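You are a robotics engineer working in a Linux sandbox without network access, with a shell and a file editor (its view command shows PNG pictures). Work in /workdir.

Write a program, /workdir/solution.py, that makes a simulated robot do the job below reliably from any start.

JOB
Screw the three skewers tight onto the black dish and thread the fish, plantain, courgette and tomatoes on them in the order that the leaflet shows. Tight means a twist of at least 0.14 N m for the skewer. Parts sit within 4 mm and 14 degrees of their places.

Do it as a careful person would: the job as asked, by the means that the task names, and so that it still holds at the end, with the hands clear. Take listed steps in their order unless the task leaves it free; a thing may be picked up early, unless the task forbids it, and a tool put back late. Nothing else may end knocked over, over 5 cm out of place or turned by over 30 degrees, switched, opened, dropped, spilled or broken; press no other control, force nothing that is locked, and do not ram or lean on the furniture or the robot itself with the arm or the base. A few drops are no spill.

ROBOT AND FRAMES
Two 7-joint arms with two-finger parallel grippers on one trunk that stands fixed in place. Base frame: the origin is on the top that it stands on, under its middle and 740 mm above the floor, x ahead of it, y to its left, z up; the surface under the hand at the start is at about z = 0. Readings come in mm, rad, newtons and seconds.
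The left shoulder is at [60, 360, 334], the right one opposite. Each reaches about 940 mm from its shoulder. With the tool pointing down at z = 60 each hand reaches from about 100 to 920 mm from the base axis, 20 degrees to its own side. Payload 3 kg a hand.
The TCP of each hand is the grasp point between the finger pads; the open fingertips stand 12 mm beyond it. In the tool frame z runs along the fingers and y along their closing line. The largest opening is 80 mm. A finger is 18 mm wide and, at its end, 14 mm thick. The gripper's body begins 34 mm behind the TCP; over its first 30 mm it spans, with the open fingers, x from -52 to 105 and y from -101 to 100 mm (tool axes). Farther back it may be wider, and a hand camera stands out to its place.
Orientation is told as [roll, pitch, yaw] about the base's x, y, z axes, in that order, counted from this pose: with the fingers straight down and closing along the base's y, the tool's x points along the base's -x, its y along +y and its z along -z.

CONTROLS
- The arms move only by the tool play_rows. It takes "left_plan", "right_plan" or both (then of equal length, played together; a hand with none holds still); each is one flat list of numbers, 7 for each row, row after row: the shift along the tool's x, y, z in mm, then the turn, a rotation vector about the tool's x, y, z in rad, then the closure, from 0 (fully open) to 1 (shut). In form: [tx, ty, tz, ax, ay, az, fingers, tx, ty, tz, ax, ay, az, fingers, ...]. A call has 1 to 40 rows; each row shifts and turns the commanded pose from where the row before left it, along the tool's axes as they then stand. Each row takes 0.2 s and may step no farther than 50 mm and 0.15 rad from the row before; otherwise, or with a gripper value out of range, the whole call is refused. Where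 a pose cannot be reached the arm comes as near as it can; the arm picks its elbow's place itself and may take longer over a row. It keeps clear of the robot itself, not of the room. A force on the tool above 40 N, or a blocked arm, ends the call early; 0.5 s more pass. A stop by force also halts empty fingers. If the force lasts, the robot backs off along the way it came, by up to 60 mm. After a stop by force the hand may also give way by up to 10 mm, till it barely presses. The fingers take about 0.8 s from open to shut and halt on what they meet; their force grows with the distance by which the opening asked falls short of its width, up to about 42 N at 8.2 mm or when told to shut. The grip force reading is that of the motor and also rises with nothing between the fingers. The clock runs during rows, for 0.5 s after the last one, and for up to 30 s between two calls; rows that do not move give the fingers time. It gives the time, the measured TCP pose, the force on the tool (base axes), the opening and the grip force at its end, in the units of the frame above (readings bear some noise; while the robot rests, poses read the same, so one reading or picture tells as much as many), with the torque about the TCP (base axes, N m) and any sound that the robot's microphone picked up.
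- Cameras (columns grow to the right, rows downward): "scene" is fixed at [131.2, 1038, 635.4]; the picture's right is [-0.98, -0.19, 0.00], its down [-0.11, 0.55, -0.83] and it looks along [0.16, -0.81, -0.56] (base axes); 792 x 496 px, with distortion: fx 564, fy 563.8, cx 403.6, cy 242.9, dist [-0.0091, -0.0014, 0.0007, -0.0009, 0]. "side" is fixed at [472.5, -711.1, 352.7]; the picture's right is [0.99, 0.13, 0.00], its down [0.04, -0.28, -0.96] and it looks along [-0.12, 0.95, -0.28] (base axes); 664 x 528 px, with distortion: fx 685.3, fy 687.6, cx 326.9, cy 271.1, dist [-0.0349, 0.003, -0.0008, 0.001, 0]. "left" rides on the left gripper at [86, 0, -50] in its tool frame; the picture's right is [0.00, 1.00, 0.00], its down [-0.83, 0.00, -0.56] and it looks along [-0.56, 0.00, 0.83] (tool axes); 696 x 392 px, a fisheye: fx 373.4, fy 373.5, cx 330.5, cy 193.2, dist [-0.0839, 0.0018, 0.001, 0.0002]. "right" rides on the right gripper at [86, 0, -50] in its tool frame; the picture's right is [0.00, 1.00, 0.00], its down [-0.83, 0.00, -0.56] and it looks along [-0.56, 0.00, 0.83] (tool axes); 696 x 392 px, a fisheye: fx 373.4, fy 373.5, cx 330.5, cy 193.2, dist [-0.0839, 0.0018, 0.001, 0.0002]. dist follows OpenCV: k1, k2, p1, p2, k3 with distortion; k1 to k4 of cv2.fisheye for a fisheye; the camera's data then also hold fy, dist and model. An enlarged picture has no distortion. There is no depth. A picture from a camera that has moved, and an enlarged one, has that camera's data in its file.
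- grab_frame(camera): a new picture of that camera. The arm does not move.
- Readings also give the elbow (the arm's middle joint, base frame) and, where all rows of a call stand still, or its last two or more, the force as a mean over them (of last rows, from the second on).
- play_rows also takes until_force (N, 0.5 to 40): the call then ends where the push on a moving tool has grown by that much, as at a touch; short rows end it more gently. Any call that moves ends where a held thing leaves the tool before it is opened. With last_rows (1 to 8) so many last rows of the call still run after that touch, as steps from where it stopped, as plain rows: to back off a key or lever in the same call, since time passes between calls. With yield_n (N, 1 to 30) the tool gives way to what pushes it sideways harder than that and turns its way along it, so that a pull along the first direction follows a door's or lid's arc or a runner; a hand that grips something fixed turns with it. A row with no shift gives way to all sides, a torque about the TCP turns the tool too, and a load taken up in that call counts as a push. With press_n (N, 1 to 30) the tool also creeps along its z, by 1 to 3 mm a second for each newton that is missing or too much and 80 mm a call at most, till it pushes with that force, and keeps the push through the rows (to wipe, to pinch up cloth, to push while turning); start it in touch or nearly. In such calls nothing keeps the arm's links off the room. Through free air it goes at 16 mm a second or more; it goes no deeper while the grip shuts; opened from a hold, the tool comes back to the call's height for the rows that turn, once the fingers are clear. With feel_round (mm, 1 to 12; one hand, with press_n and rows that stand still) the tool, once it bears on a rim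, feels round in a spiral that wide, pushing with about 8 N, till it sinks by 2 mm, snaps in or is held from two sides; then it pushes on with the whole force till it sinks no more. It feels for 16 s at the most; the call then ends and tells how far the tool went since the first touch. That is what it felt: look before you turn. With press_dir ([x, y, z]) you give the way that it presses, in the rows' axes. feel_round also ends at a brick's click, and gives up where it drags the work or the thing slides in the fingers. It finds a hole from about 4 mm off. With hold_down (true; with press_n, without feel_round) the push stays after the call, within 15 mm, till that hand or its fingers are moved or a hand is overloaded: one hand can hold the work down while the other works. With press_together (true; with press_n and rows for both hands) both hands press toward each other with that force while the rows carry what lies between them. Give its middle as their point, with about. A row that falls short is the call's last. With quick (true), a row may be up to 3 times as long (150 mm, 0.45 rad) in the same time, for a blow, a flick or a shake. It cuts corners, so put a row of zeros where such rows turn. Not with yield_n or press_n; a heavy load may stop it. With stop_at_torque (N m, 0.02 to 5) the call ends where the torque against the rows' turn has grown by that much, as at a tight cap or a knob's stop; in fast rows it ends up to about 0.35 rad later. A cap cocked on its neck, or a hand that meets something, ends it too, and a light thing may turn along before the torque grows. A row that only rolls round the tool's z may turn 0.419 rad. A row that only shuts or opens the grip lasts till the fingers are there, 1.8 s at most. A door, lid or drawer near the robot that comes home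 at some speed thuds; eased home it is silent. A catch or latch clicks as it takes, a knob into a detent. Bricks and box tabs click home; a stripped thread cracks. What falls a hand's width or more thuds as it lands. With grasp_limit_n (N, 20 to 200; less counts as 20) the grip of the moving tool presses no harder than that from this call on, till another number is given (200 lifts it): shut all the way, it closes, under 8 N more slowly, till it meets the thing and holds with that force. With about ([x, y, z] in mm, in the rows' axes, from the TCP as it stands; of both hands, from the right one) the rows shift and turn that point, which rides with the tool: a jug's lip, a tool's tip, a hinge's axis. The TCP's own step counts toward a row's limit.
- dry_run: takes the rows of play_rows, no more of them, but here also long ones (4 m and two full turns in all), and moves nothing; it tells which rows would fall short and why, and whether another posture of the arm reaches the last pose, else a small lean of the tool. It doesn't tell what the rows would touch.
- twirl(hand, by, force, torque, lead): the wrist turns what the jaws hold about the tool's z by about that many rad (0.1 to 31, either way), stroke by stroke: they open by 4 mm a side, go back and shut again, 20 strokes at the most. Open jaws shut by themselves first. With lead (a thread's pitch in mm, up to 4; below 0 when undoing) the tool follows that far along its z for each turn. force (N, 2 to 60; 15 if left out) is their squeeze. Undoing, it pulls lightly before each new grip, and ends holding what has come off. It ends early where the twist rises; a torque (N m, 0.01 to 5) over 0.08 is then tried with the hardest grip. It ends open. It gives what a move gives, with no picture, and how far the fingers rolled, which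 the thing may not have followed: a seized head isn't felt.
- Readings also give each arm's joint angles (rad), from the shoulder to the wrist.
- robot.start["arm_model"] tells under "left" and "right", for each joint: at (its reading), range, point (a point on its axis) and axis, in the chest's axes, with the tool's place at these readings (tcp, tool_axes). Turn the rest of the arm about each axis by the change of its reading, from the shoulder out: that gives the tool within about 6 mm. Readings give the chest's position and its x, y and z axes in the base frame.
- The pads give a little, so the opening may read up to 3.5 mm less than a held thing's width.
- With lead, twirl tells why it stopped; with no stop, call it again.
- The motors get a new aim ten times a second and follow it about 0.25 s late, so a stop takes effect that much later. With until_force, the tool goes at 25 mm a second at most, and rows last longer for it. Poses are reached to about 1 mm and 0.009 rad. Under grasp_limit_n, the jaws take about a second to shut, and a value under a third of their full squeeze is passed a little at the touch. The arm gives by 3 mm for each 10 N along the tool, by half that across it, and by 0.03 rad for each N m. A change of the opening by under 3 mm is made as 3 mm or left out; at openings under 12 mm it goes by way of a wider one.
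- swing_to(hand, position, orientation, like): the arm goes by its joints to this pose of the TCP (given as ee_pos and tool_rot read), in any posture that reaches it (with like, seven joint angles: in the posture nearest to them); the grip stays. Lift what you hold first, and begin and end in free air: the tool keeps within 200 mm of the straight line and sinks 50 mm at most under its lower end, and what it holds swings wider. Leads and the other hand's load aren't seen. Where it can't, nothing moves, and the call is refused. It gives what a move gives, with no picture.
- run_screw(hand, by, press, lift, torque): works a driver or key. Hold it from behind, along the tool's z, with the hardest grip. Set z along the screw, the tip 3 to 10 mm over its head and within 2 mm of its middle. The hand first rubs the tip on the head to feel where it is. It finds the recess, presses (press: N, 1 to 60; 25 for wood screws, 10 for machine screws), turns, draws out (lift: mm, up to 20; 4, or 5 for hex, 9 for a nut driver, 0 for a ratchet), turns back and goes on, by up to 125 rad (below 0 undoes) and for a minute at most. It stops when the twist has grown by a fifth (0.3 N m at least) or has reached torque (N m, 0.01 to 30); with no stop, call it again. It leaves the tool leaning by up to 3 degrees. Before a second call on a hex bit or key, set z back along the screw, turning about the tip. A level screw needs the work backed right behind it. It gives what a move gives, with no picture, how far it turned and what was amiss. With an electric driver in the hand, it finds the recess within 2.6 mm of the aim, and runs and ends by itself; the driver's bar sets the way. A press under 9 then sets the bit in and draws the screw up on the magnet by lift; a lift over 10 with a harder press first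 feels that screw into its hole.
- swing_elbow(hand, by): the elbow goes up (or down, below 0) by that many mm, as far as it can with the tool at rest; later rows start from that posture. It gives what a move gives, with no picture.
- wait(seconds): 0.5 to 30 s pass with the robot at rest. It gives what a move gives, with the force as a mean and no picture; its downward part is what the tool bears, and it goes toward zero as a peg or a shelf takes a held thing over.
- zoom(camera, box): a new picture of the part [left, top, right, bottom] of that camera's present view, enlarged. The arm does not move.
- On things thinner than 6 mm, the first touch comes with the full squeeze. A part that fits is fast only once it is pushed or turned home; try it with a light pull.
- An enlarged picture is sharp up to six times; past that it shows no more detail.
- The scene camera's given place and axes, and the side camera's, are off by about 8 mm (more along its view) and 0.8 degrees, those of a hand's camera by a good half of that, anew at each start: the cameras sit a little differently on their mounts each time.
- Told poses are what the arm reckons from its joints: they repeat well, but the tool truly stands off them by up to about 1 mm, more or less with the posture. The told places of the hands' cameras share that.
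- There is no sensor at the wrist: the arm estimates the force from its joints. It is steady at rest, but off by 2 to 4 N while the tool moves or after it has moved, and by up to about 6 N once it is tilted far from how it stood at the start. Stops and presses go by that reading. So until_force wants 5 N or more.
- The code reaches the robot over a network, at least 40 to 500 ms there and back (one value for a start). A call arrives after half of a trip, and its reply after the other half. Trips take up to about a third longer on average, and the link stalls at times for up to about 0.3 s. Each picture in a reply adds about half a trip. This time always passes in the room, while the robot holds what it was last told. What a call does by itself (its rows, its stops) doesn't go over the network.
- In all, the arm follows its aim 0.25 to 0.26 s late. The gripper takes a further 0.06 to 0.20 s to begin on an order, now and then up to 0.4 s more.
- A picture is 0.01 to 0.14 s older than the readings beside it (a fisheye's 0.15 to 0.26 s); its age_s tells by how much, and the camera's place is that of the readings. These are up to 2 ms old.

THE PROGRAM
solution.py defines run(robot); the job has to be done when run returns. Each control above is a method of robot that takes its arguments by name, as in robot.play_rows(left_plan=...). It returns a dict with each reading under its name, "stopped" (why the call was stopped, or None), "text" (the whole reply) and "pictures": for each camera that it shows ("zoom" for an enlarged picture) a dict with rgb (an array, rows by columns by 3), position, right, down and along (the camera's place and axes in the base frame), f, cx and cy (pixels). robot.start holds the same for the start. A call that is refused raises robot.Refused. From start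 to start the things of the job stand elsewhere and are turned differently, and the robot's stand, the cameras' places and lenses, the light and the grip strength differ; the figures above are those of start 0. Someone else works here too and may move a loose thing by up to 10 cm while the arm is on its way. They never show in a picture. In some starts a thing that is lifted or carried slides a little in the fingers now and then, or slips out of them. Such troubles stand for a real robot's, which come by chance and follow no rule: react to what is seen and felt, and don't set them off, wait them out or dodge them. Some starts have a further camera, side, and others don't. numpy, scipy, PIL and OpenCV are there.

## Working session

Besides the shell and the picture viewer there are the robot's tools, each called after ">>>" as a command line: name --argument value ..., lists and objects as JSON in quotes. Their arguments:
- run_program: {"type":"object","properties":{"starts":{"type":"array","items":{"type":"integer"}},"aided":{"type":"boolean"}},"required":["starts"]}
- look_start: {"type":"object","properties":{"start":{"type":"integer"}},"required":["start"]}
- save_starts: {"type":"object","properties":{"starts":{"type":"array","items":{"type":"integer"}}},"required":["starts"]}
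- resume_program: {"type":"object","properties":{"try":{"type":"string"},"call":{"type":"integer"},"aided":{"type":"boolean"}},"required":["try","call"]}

Start 0 reads:
time: 0.0
left_ee_pos: [498.9, 450.5, 337.3]
left_tool_rot: [0.0, 0.0, 0.0]
left_force: [0.0, 0.0, 0.0]
left_ft_torque: [0.0, 0.0, 0.0]
left_opening: 80.0
left_gripper_force: 0.0
left_joint angles: [-0.201, -0.304, -0.003, 2.386, 0.0, 1.059, -0.202]
left_elbow: [44.9, 357.1, 660.0]
right_ee_pos: [563.7, -47.4, 309.9]
right_tool_rot: [0.0, 0.0, 0.0]
right_force: [0.0, 0.0, 0.0]
right_ft_torque: [0.0, 0.0, 0.0]
right_opening: 80.0
right_gripper_force: 0.0
right_joint angles: [0.471, 0.155, 0.089, 1.93, -0.016, 1.058, 0.567]
right_elbow: [171.9, -295.0, 634.0]
chest position: [-0.1, 0.2, 333.9]
chest axes: [[1.0, -0.0002, 0.0], [0.0002, 1.0, 0.0], [0.0, 0.0, 1.0]]
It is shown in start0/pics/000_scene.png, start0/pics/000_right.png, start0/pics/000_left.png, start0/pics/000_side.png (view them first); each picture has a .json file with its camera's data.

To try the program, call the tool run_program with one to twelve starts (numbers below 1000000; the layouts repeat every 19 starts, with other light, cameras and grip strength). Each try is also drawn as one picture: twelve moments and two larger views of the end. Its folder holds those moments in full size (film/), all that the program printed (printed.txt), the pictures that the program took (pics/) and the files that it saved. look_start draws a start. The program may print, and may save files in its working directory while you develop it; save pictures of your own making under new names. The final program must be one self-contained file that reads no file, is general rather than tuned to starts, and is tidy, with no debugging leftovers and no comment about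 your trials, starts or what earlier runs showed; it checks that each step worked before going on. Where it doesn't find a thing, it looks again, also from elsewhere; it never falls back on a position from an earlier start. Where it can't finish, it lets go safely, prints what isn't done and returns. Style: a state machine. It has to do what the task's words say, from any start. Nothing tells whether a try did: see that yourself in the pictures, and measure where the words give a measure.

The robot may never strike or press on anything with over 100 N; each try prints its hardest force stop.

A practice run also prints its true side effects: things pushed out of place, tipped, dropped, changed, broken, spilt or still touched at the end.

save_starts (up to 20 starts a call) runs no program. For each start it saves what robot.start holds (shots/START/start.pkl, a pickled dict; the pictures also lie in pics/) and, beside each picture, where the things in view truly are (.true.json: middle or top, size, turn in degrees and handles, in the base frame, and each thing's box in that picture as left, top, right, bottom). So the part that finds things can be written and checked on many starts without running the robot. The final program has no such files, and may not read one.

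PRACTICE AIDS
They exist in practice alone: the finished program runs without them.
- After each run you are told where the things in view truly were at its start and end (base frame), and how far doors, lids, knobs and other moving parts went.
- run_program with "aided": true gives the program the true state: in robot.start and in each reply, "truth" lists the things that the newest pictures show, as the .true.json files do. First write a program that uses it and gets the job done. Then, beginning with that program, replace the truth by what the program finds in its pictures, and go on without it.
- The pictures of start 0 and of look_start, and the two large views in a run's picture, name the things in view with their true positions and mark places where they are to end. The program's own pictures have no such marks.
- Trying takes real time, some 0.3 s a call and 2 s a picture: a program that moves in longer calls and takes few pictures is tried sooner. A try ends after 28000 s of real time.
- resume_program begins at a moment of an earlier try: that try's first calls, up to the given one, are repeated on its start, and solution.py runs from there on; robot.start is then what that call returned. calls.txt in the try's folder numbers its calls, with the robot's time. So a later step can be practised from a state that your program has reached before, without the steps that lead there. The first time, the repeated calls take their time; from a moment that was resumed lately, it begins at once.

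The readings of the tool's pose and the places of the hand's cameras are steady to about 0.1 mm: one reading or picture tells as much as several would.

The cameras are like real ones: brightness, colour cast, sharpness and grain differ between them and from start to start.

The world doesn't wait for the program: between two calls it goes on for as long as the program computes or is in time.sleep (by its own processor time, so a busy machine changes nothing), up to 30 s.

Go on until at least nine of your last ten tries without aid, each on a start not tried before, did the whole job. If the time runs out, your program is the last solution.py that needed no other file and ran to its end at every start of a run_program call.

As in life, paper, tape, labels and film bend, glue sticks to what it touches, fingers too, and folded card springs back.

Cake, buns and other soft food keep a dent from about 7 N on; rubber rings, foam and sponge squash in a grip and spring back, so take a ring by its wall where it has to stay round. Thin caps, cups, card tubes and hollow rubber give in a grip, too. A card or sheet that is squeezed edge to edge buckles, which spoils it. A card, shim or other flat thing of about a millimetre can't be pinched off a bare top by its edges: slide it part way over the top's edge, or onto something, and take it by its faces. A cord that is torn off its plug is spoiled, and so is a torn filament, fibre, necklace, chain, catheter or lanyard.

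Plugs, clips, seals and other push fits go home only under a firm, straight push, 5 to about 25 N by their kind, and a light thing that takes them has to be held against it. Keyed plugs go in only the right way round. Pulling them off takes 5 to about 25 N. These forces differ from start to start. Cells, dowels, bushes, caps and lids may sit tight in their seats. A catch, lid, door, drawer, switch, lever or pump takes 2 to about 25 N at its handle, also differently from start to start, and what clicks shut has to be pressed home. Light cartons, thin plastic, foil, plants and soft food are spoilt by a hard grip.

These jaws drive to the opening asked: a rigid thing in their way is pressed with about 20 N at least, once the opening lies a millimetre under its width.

```bash
cd /workdir; ls -laR . | head -50; cat start0/pics/*.json; nproc; free -g; python3 -V
```

```text
.:
total 16
drwxr-xr-x  4 agent agent 4096 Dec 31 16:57 .
drwxr-xr-x 22 root  root  4096 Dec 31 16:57 ..
drwxr-xr-x  2 agent agent 4096 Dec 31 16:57 pics
drwxr-xr-x  3 agent agent 4096 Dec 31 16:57 start0

./pics:
total 8
drwxr-xr-x 2 agent agent 4096 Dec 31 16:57 .
drwxr-xr-x 4 agent agent 4096 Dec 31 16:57 ..

./start0:
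total 12
drwxr-xr-x 3 agent agent 4096 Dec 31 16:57 .
drwxr-xr-x 4 agent agent 4096 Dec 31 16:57 ..
drwxr-xr-x 2 agent agent 4096 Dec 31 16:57 pics

./start0/pics:
total 1680
drwxr-xr-x 2 agent agent   4096 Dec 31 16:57 .
drwxr-xr-x 3 agent agent   4096 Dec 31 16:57 ..
-rw-r--r-- 1 agent agent    267 Jan  1  1970 000_left.json
-rw-r--r-- 1 agent agent 358382 Jan  1  1970 000_left.png
-rw-r--r-- 1 agent agent    266 Jan  1  1970 000_right.json
-rw-r--r-- 1 agent agent 384874 Jan  1  1970 000_right.png
-rw-r--r-- 1 agent agent    276 Jan  1  1970 000_scene.json
-rw-r--r-- 1 agent agent 516473 Jan  1  1970 000_scene.png
-rw-r--r-- 1 agent agent    269 Jan  1  1970 000_side.json
-rw-r--r-- 1 agent agent 428813 Jan  1  1970 000_side.png
{"position": [412.4, 451.1, 386.9], "right": [-0.0001, 1.0, 0.001], "down": [0.8271, -0.0005, 0.5621], "along": [0.5621, 0.0009, -0.8271], "f": 373.4, "cx": 330.5, "cy": 193.2, "fy": 373.5, "dist": [-0.0839, 0.0018, 0.001, 0.0002], "model": "fisheye", "age_s": 0.175}{"position": [477.4, -47.0, 360.7], "right": [0.0003, 1.0, 0.001], "down": [0.8275, -0.0008, 0.5614], "along": [0.5614, 0.0007, -0.8275], "f": 373.4, "cx": 330.5, "cy": 193.2, "fy": 373.5, "dist": [-0.0839, 0.0018, 0.001, 0.0002], "model": "fisheye", "age_s": 0.224}{"position": [131.2, 1038.0, 635.4], "right": [-0.9811, -0.1937, 0.0], "down": [-0.1095, 0.5543, -0.8251], "along": [0.1599, -0.8095, -0.565], "f": 564.0, "cx": 403.6, "cy": 242.9, "fy": 563.8, "dist": [-0.0091, -0.0014, 0.0007, -0.0009, 0], "model": "radial", "age_s": 0.084}{"position": [472.5, -711.1, 352.7], "right": [0.9916, 0.1292, 0.0], "down": [0.0362, -0.2777, -0.96], "along": [-0.124, 0.9519, -0.2801], "f": 685.3, "cx": 326.9, "cy": 271.1, "fy": 687.6, "dist": [-0.0349, 0.003, -0.0008, 0.001, 0], "model": "radial",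 "age_s": 0.068}2
               total        used        free      shared  buff/cache   available
Mem:               3           0           3           0           0           3
Swap:              0           0           0
Python 3.13.15
```

View /workdir/start0/pics/000_scene.png

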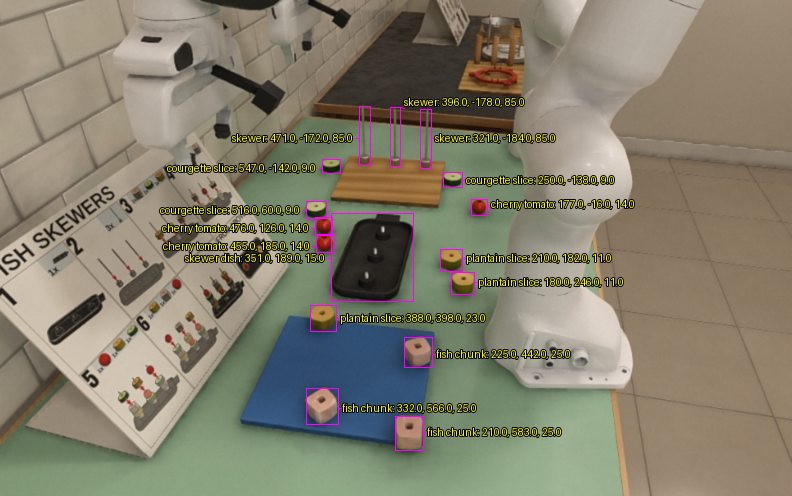

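View /workdir/start0/pics/000_right.png

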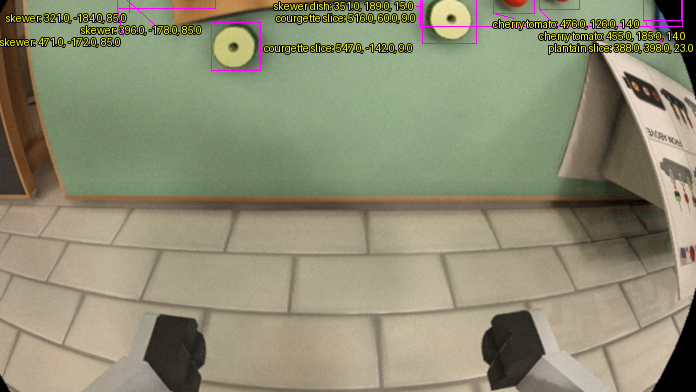

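View /workdir/start0/pics/000_left.png

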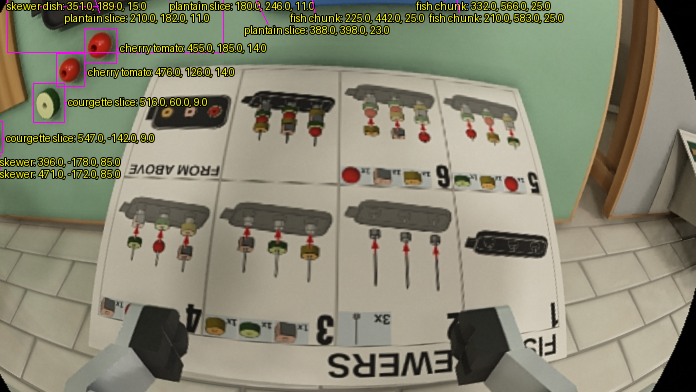

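View /workdir/start0/pics/000_side.png

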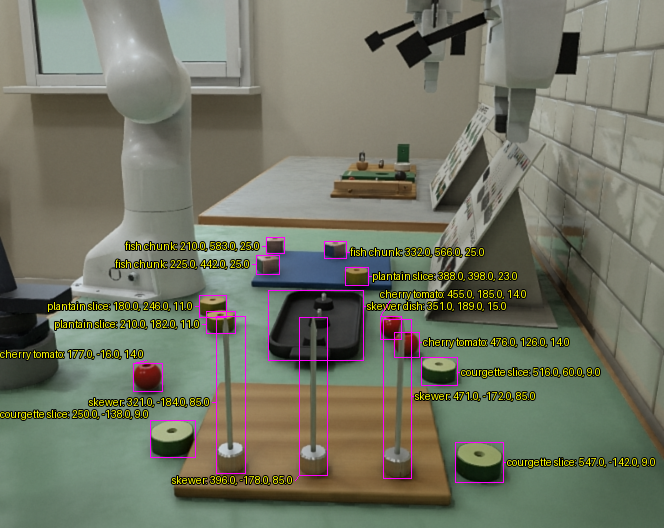

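>>> save_starts --starts '[0,1,2,3,4,5,6,7,8,9,10,11,12,13,14,15,16,17,18,19]'

```text
shots/0: start.pkl, pics/000_scene.true.json, pics/000_right.true.json, pics/000_left.true.json, pics/000_side.true.json
shots/1: start.pkl, pics/000_scene.true.json, pics/000_right.true.json, pics/000_left.true.json, pics/000_side.true.json
shots/2: start.pkl, pics/000_scene.true.json, pics/000_right.true.json, pics/000_left.true.json, pics/000_side.true.json
shots/3: start.pkl, pics/000_scene.true.json, pics/000_right.true.json, pics/000_left.true.json, pics/000_side.true.json
shots/4: start.pkl, pics/000_scene.true.json, pics/000_right.true.json, pics/000_left.true.json, pics/000_side.true.json
shots/5: start.pkl, pics/000_scene.true.json, pics/000_right.true.json, pics/000_left.true.json, pics/000_side.true.json
shots/6: start.pkl, pics/000_scene.true.json, pics/000_right.true.json, pics/000_left.true.json, pics/000_side.true.json
shots/7: start.pkl, pics/000_scene.true.json, pics/000_right.true.json, pics/000_left.true.json, pics/000_side.true.json
shots/8: start.pkl, pics/000_scene.true.json, pics/000_right.true.json, pics/000_left.true.json, pics/000_side.true.json
shots/9: start.pkl, pics/000_scene.true.json, pics/000_right.true.json, pics/000_left.true.json, pics/000_side.true.json
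shots/10: start.pkl, pics/000_scene.true.json, pics/000_right.true.json, pics/000_left.true.json, pics/000_side.true.json
shots/11: start.pkl, pics/000_scene.true.json, pics/000_right.true.json, pics/000_left.true.json, pics/000_side.true.json
shots/12: start.pkl, pics/000_scene.true.json, pics/000_right.true.json, pics/000_left.true.json, pics/000_side.true.json
shots/13: start.pkl, pics/000_scene.true.json, pics/000_right.true.json, pics/000_left.true.json, pics/000_side.true.json
shots/14: start.pkl, pics/000_scene.true.json, pics/000_right.true.json, pics/000_left.true.json, pics/000_side.true.json
shots/15: start.pkl, pics/000_scene.true.json, pics/000_right.true.json, pics/000_left.true.json, pics/000_side.true.json
shots/16: start.pkl, pics/000_scene.true.json, pics/000_right.true.json, pics/000_left.true.json, pics/000_side.true.json
shots/17: start.pkl, pics/000_scene.true.json, pics/000_right.true.json, pics/000_left.true.json, pics/000_side.true.json
shots/18: start.pkl, pics/000_scene.true.json, pics/000_right.true.json, pics/000_left.true.json, pics/000_side.true.json
shots/19: start.pkl, pics/000_scene.true.json, pics/000_right.true.json, pics/000_left.true.json, pics/000_side.true.json
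```

>>> look_start --start 1

```text
time: 0.0
left_ee_pos: [550.6, 141.6, 307.3]
left_tool_rot: [0.0, 0.0, 0.0]
left_force: [0.0, 0.0, 0.0]
left_ft_torque: [0.0, 0.0, 0.0]
left_opening: 79.9
left_gripper_force: 0.0
left_joint angles: [0.318, -0.005, 0.101, 2.143, 0.0, 1.005, 0.419]
left_elbow: [134.0, 326.8, 650.9]
right_ee_pos: [443.7, -288.4, 314.5]
right_tool_rot: [0.0, 0.0, 0.0]
right_force: [0.0, 0.0, 0.0]
right_ft_torque: [0.0, 0.0, 0.0]
right_opening: 79.9
right_gripper_force: 0.1
right_joint angles: [0.072, -0.466, 0.106, 2.588, 0.056, 1.018, 0.138]
right_elbow: [-9.0, -356.0, 652.9]
chest position: [-0.0, -0.0, 334.1]
chest axes: [[1.0, 0.0, 0.0], [0.0, 1.0, 0.0], [0.0, 0.0, 1.0]]
pictures: runs/002_start1/pics/000_scene.png, runs/002_start1/pics/000_right.png, runs/002_start1/pics/000_left.png, runs/002_start1/pics/000_side.png
```

```bash
cd /workdir; ls shots/0 shots/0/pics; cat shots/0/pics/000_scene.true.json; echo; python3 -c "
import pickle
s=pickle.load(open('shots/0/start.pkl','rb'))
for k,v in s.items():
    if k=='pictures':
        for c,p in v.items(): print(c,{a:(b.shape if a=='rgb' else b) for a,b in p.items()})
    else: print(k,repr(v))
"; pip list 2>/dev/null
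```

```text
shots/0:
pics
start.pkl

shots/0/pics:
000_left.json
000_left.png
000_left.true.json
000_right.json
000_right.png
000_right.true.json
000_scene.json
000_scene.png
000_scene.true.json
000_side.json
000_side.png
000_side.true.json
{"time_s": 0.0, "things": [{"name": "skewer dish", "centre": [351.0, 189.0, 15.0], "size": [259.0, 120.0, 29.0], "yaw": -87.0, "tilt": 0, "foot_top_z": [0.0, 29.0], "box": [331, 213, 413, 301]}, {"name": "plantain slice", "centre": [210.0, 182.0, 11.0], "size": [41.0, 41.0, 21.0], "yaw": -20.0, "tilt": 0, "foot_top_z": [0.0, 21.0], "box": [440, 249, 462, 271]}, {"name": "fish chunk", "centre": [332.0, 566.0, 25.0], "size": [34.0, 34.0, 25.0], "yaw": -36.0, "tilt": 0, "foot_top_z": [12.0, 37.0], "box": [306, 388, 338, 424]}, {"name": "courgette slice", "centre": [547.0, -142.0, 9.0], "size": [44.0, 44.0, 17.0], "yaw": 56.0, "tilt": 0, "foot_top_z": [0.0, 17.0], "box": [322, 159, 340, 173]}, {"name": "cherry tomato", "centre": [177.0, -16.0, 14.0], "size": [34.0, 34.0, 28.0], "yaw": -35.0, "tilt": 0, "foot_top_z": [0.0, 28.0], "box": [471, 199, 487, 215]}, {"name": "courgette slice", "centre": [250.0, -138.0, 9.0], "size": [44.0, 44.0, 17.0], "yaw": 88.0, "tilt": 0, "foot_top_z": [0.0, 17.0], "box": [443, 172, 462, 187]}, {"name": "cherry tomato", "centre": [476.0, 126.0, 14.0], "size": [34.0, 34.0, 28.0], "yaw": -15.0, "tilt": 0, "foot_top_z": [0.0, 28.0], "box": [315, 217, 332, 234]}, {"name": "plantain slice", "centre": [180.0, 246.0, 11.0], "size": [41.0, 41.0, 21.0], "yaw": 16.0, "tilt": 0, "foot_top_z": [0.0, 21.0], "box": [451, 272, 474, 294]}, {"name": "fish chunk", "centre": [225.0, 442.0, 25.0], "size": [34.0, 34.0, 25.0], "yaw": -53.0, "tilt": 0, "foot_top_z": [12.0, 37.0], "box": [404, 337, 432, 367]}, {"name": "fish chunk",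 "centre": [210.0, 583.0, 25.0], "size": [34.0, 34.0, 25.0], "yaw": -78.0, "tilt": 0, "foot_top_z": [12.0, 37.0], "box": [395, 416, 423, 450]}, {"name": "courgette slice", "centre": [516.0, 60.0, 9.0], "size": [44.0, 44.0, 17.0], "yaw": 60.0, "tilt": 0, "foot_top_z": [0.0, 17.0], "box": [306, 201, 326, 218]}, {"name": "cherry tomato", "centre": [455.0, 185.0, 14.0], "size": [34.0, 34.0, 28.0], "yaw": 117.0, "tilt": 0, "foot_top_z": [0.0, 28.0], "box": [316, 235, 334, 252]}, {"name": "plantain slice", "centre": [388.0, 398.0, 23.0], "size": [41.0, 41.0, 21.0], "yaw": -11.0, "tilt": 0, "foot_top_z": [12.0, 33.0], "box": [310, 305, 336, 331]}, {"name": "skewer", "centre": [321.0, -184.0, 85.0], "size": [25.0, 25.0, 145.0], "yaw": -85.0, "tilt": 0, "foot_top_z": [12.0, 157.0], "box": [420, 109, 431, 168]}, {"name": "skewer", "centre": [396.0, -178.0, 85.0], "size": [25.0, 25.0, 145.0], "yaw": -85.0, "tilt": 0, "foot_top_z": [12.0, 157.0], "box": [390, 107, 400, 166]}, {"name": "skewer", "centre": [471.0, -172.0, 85.0], "size": [25.0, 25.0, 145.0], "yaw": -85.0, "tilt": 0, "foot_top_z": [12.0, 157.0], "box": [359, 106, 370, 165]}]}
stopped None
text 'time: 0.0\nleft_ee_pos: [498.9, 450.5, 337.3]\nleft_tool_rot: [0.0, 0.0, 0.0]\nleft_force: [0.0, 0.0, 0.0]\nleft_ft_torque: [0.0, 0.0, 0.0]\nleft_opening: 80.0\nleft_gripper_force: 0.0\nleft_joint angles: [-0.201, -0.304, -0.003, 2.386, 0.0, 1.059, -0.202]\nleft_elbow: [44.9, 357.1, 660.0]\nright_ee_pos: [563.7, -47.4, 309.9]\nright_tool_rot: [0.0, 0.0, 0.0]\nright_force: [0.0, 0.0, 0.0]\nright_ft_torque: [0.0, 0.0, 0.0]\nright_opening: 80.0\nright_gripper_force: 0.0\nright_joint angles: [0.471, 0.155, 0.089, 1.93, -0.016, 1.058, 0.567]\nright_elbow: [171.9, -295.0, 634.0]\nchest position: [-0.1, 0.2, 333.9]\nchest axes: [[1.0, -0.0002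, 0.0], [0.0002, 1.0, 0.0], [0.0, 0.0, 1.0]]'
time 0.0
left_ee_pos [498.9, 450.5, 337.3]
left_tool_rot [0.0, 0.0, 0.0]
left_force [0.0, 0.0, 0.0]
left_ft_torque [0.0, 0.0, 0.0]
left_opening 80.0
left_gripper_force 0.0
left_joint angles [-0.201, -0.304, -0.003, 2.386, 0.0, 1.059, -0.202]
left_elbow [44.9, 357.1, 660.0]
right_ee_pos [563.7, -47.4, 309.9]
right_tool_rot [0.0, 0.0, 0.0]
right_force [0.0, 0.0, 0.0]
right_ft_torque [0.0, 0.0, 0.0]
right_opening 80.0
right_gripper_force 0.0
right_joint angles [0.471, 0.155, 0.089, 1.93, -0.016, 1.058, 0.567]
right_elbow [171.9, -295.0, 634.0]
chest position [-0.1, 0.2, 333.9]
chest axes [[1.0, -0.0002, 0.0], [0.0002, 1.0, 0.0], [0.0, 0.0, 1.0]]
scene {'position': array([ 131.2, 1038. ,  635.4]), 'right': array([-0.9811, -0.1937,  0.    ]), 'down': array([-0.1095,  0.5543, -0.8251]), 'along': array([ 0.1599, -0.8095, -0.565 ]), 'f': 564.0, 'cx': 403.6, 'cy': 242.9, 'fy': 563.8, 'dist': array([-0.0091, -0.0014,  0.0007, -0.0009,  0.    ]), 'model': 'radial', 'age_s': 0.084, 'rgb': (496, 792, 3)}
right {'position': array([477.4, -47. , 360.7]), 'right': array([3.e-04, 1.e+00, 1.e-03]), 'down': array([ 8.275e-01, -8.000e-04,  5.614e-01]), 'along': array([ 5.614e-01,  7.000e-04, -8.275e-01]), 'f': 373.4, 'cx': 330.5, 'cy': 193.2, 'fy': 373.5, 'dist': array([-0.0839,  0.0018,  0.001 ,  0.0002]), 'model': 'fisheye', 'age_s': 0.224, 'rgb': (392, 696, 3)}
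left {'position': array([412.4, 451.1, 386.9]), 'right': array([-1.e-04,  1.e+00,  1.e-03]), 'down': array([ 8.271e-01, -5.000e-04,  5.621e-01]), 'along': array([ 0.5621,  0.0009, -0.8271]), 'f': 373.4, 'cx': 330.5, 'cy': 193.2, 'fy': 373.5, 'dist': array([-0.0839,  0.0018,  0.001 ,  0.0002]), 'model': 'fisheye', 'age_s': 0.175, 'rgb': (392, 696, 3)}
side {'position': array([ 472.5, -711.1,  352.7]), 'right': array([0.9916, 0.1292, 0.    ]), 'down': array([ 0.0362, -0.2777, -0.96  ]), 'along': array([-0.124 ,  0.9519, -0.2801]), 'f': 685.3, 'cx': 326.9, 'cy': 271.1, 'fy': 687.6, 'dist': array([-0.0349,  0.003 , -0.0008,  0.001 ,  0.    ]), 'model': 'radial', 'age_s': 0.068, 'rgb': (528, 664, 3)}
arm_model {'left': {'at': [-0.19984, -0.30299, -0.00349, 2.38499, -0.0007, 1.05889, -0.20298], 'range': [[-2.86234, 2.86234], [-1.72788, 1.72788], [-2.86234, 2.86234], [0.10472, 3.03687], [-2.86234, 2.86234], [-0.57596, 3.12414], [-3.64774, 2.07694]], 'point': [[60.0, 360.0, 0.0], [60.0, 360.0, 0.0], [-32.4, 341.3, 301.6], [44.7, 357.2, 326.3], [412.3, 432.8, 210.3], [412.3, 432.8, 210.3], [498.5, 450.5, 103.4]], 'axis': [[0.0, 0.0, -1.0], [-0.1986, 0.9801, 0.0], [0.2924, 0.0592, -0.9545], [-0.2018, 0.9794, -0.001], [-0.8543, -0.1755, 0.4893], [-0.2014, 0.9795, -0.0004], [-0.0006, 0.0003, 1.0]], 'slides': [False, False, False, False, False, False, False], 'tcp': [498.6, 450.5, 3.4], 'tool_axes': [[-1.0, 0.0001, -0.0006], [0.0001, 1.0, -0.0003], [0.0006, -0.0003, -1.0]]}, 'right': {'at': [0.47124, 0.15464, 0.08866, 1.93016, -0.01536, 1.05784, 0.56671], 'range': [[-2.86234, 2.86234], [-1.72788, 1.72788], [-2.86234, 2.86234], [0.10472, 3.03687], [-2.86234, 2.86234], [-0.57596, 3.12414], [-3.64774, 2.07694]], 'point': [[60.0, -360.0, 0.0], [60.0, -360.0, 0.0], [103.4, -337.9, 312.3],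 [172.4, -294.5, 299.6], [489.5, -94.4, 182.9], [489.5, -94.4, 182.9], [563.7, -47.2, 75.9]], 'axis': [[0.0, 0.0, 1.0], [-0.4539, 0.891, 0.0], [0.1372, 0.0699, 0.9881], [-0.5301, 0.8478, 0.0136], [0.7351, 0.4675, -0.491], [-0.5366, 0.8439, 0.0002], [-0.0004, 0.0, -1.0]], 'slides': [False, False, False, False, False, False, False], 'tcp': [563.7, -47.1, -24.1], 'tool_axes': [[-1.0, 0.0004, 0.0004], [0.0004, 1.0, 0.0], [-0.0004, 0.0, -1.0]]}}
```

```bash
cd /workdir; mkdir -p tmp; python3 -c "
import cv2,numpy as np
for cam,sc in (('scene',0.62),('left',0.7),('right',0.7),('side',0.6)):
  for h in range(2):
    ims=[]
    for i in range(h*10,h*10+10):
        im=cv2.imread(f'shots/{i}/pics/000_{cam}.png')
        im=cv2.resize(im,(int(792*.8),int(496*.8)),interpolation=cv2.INTER_AREA)
        cv2.putText(im,str(i),(5,25),0,1,(0,0,255),2)
        ims.append(im)
    ims+= [ims[0]*0]*2
    cv2.imwrite(f'tmp/all_{cam}{h}.png',np.vstack([np.hstack(ims[r*3:r*3+3]) for r in range(4)]))
"
```

```text
(no output)
```

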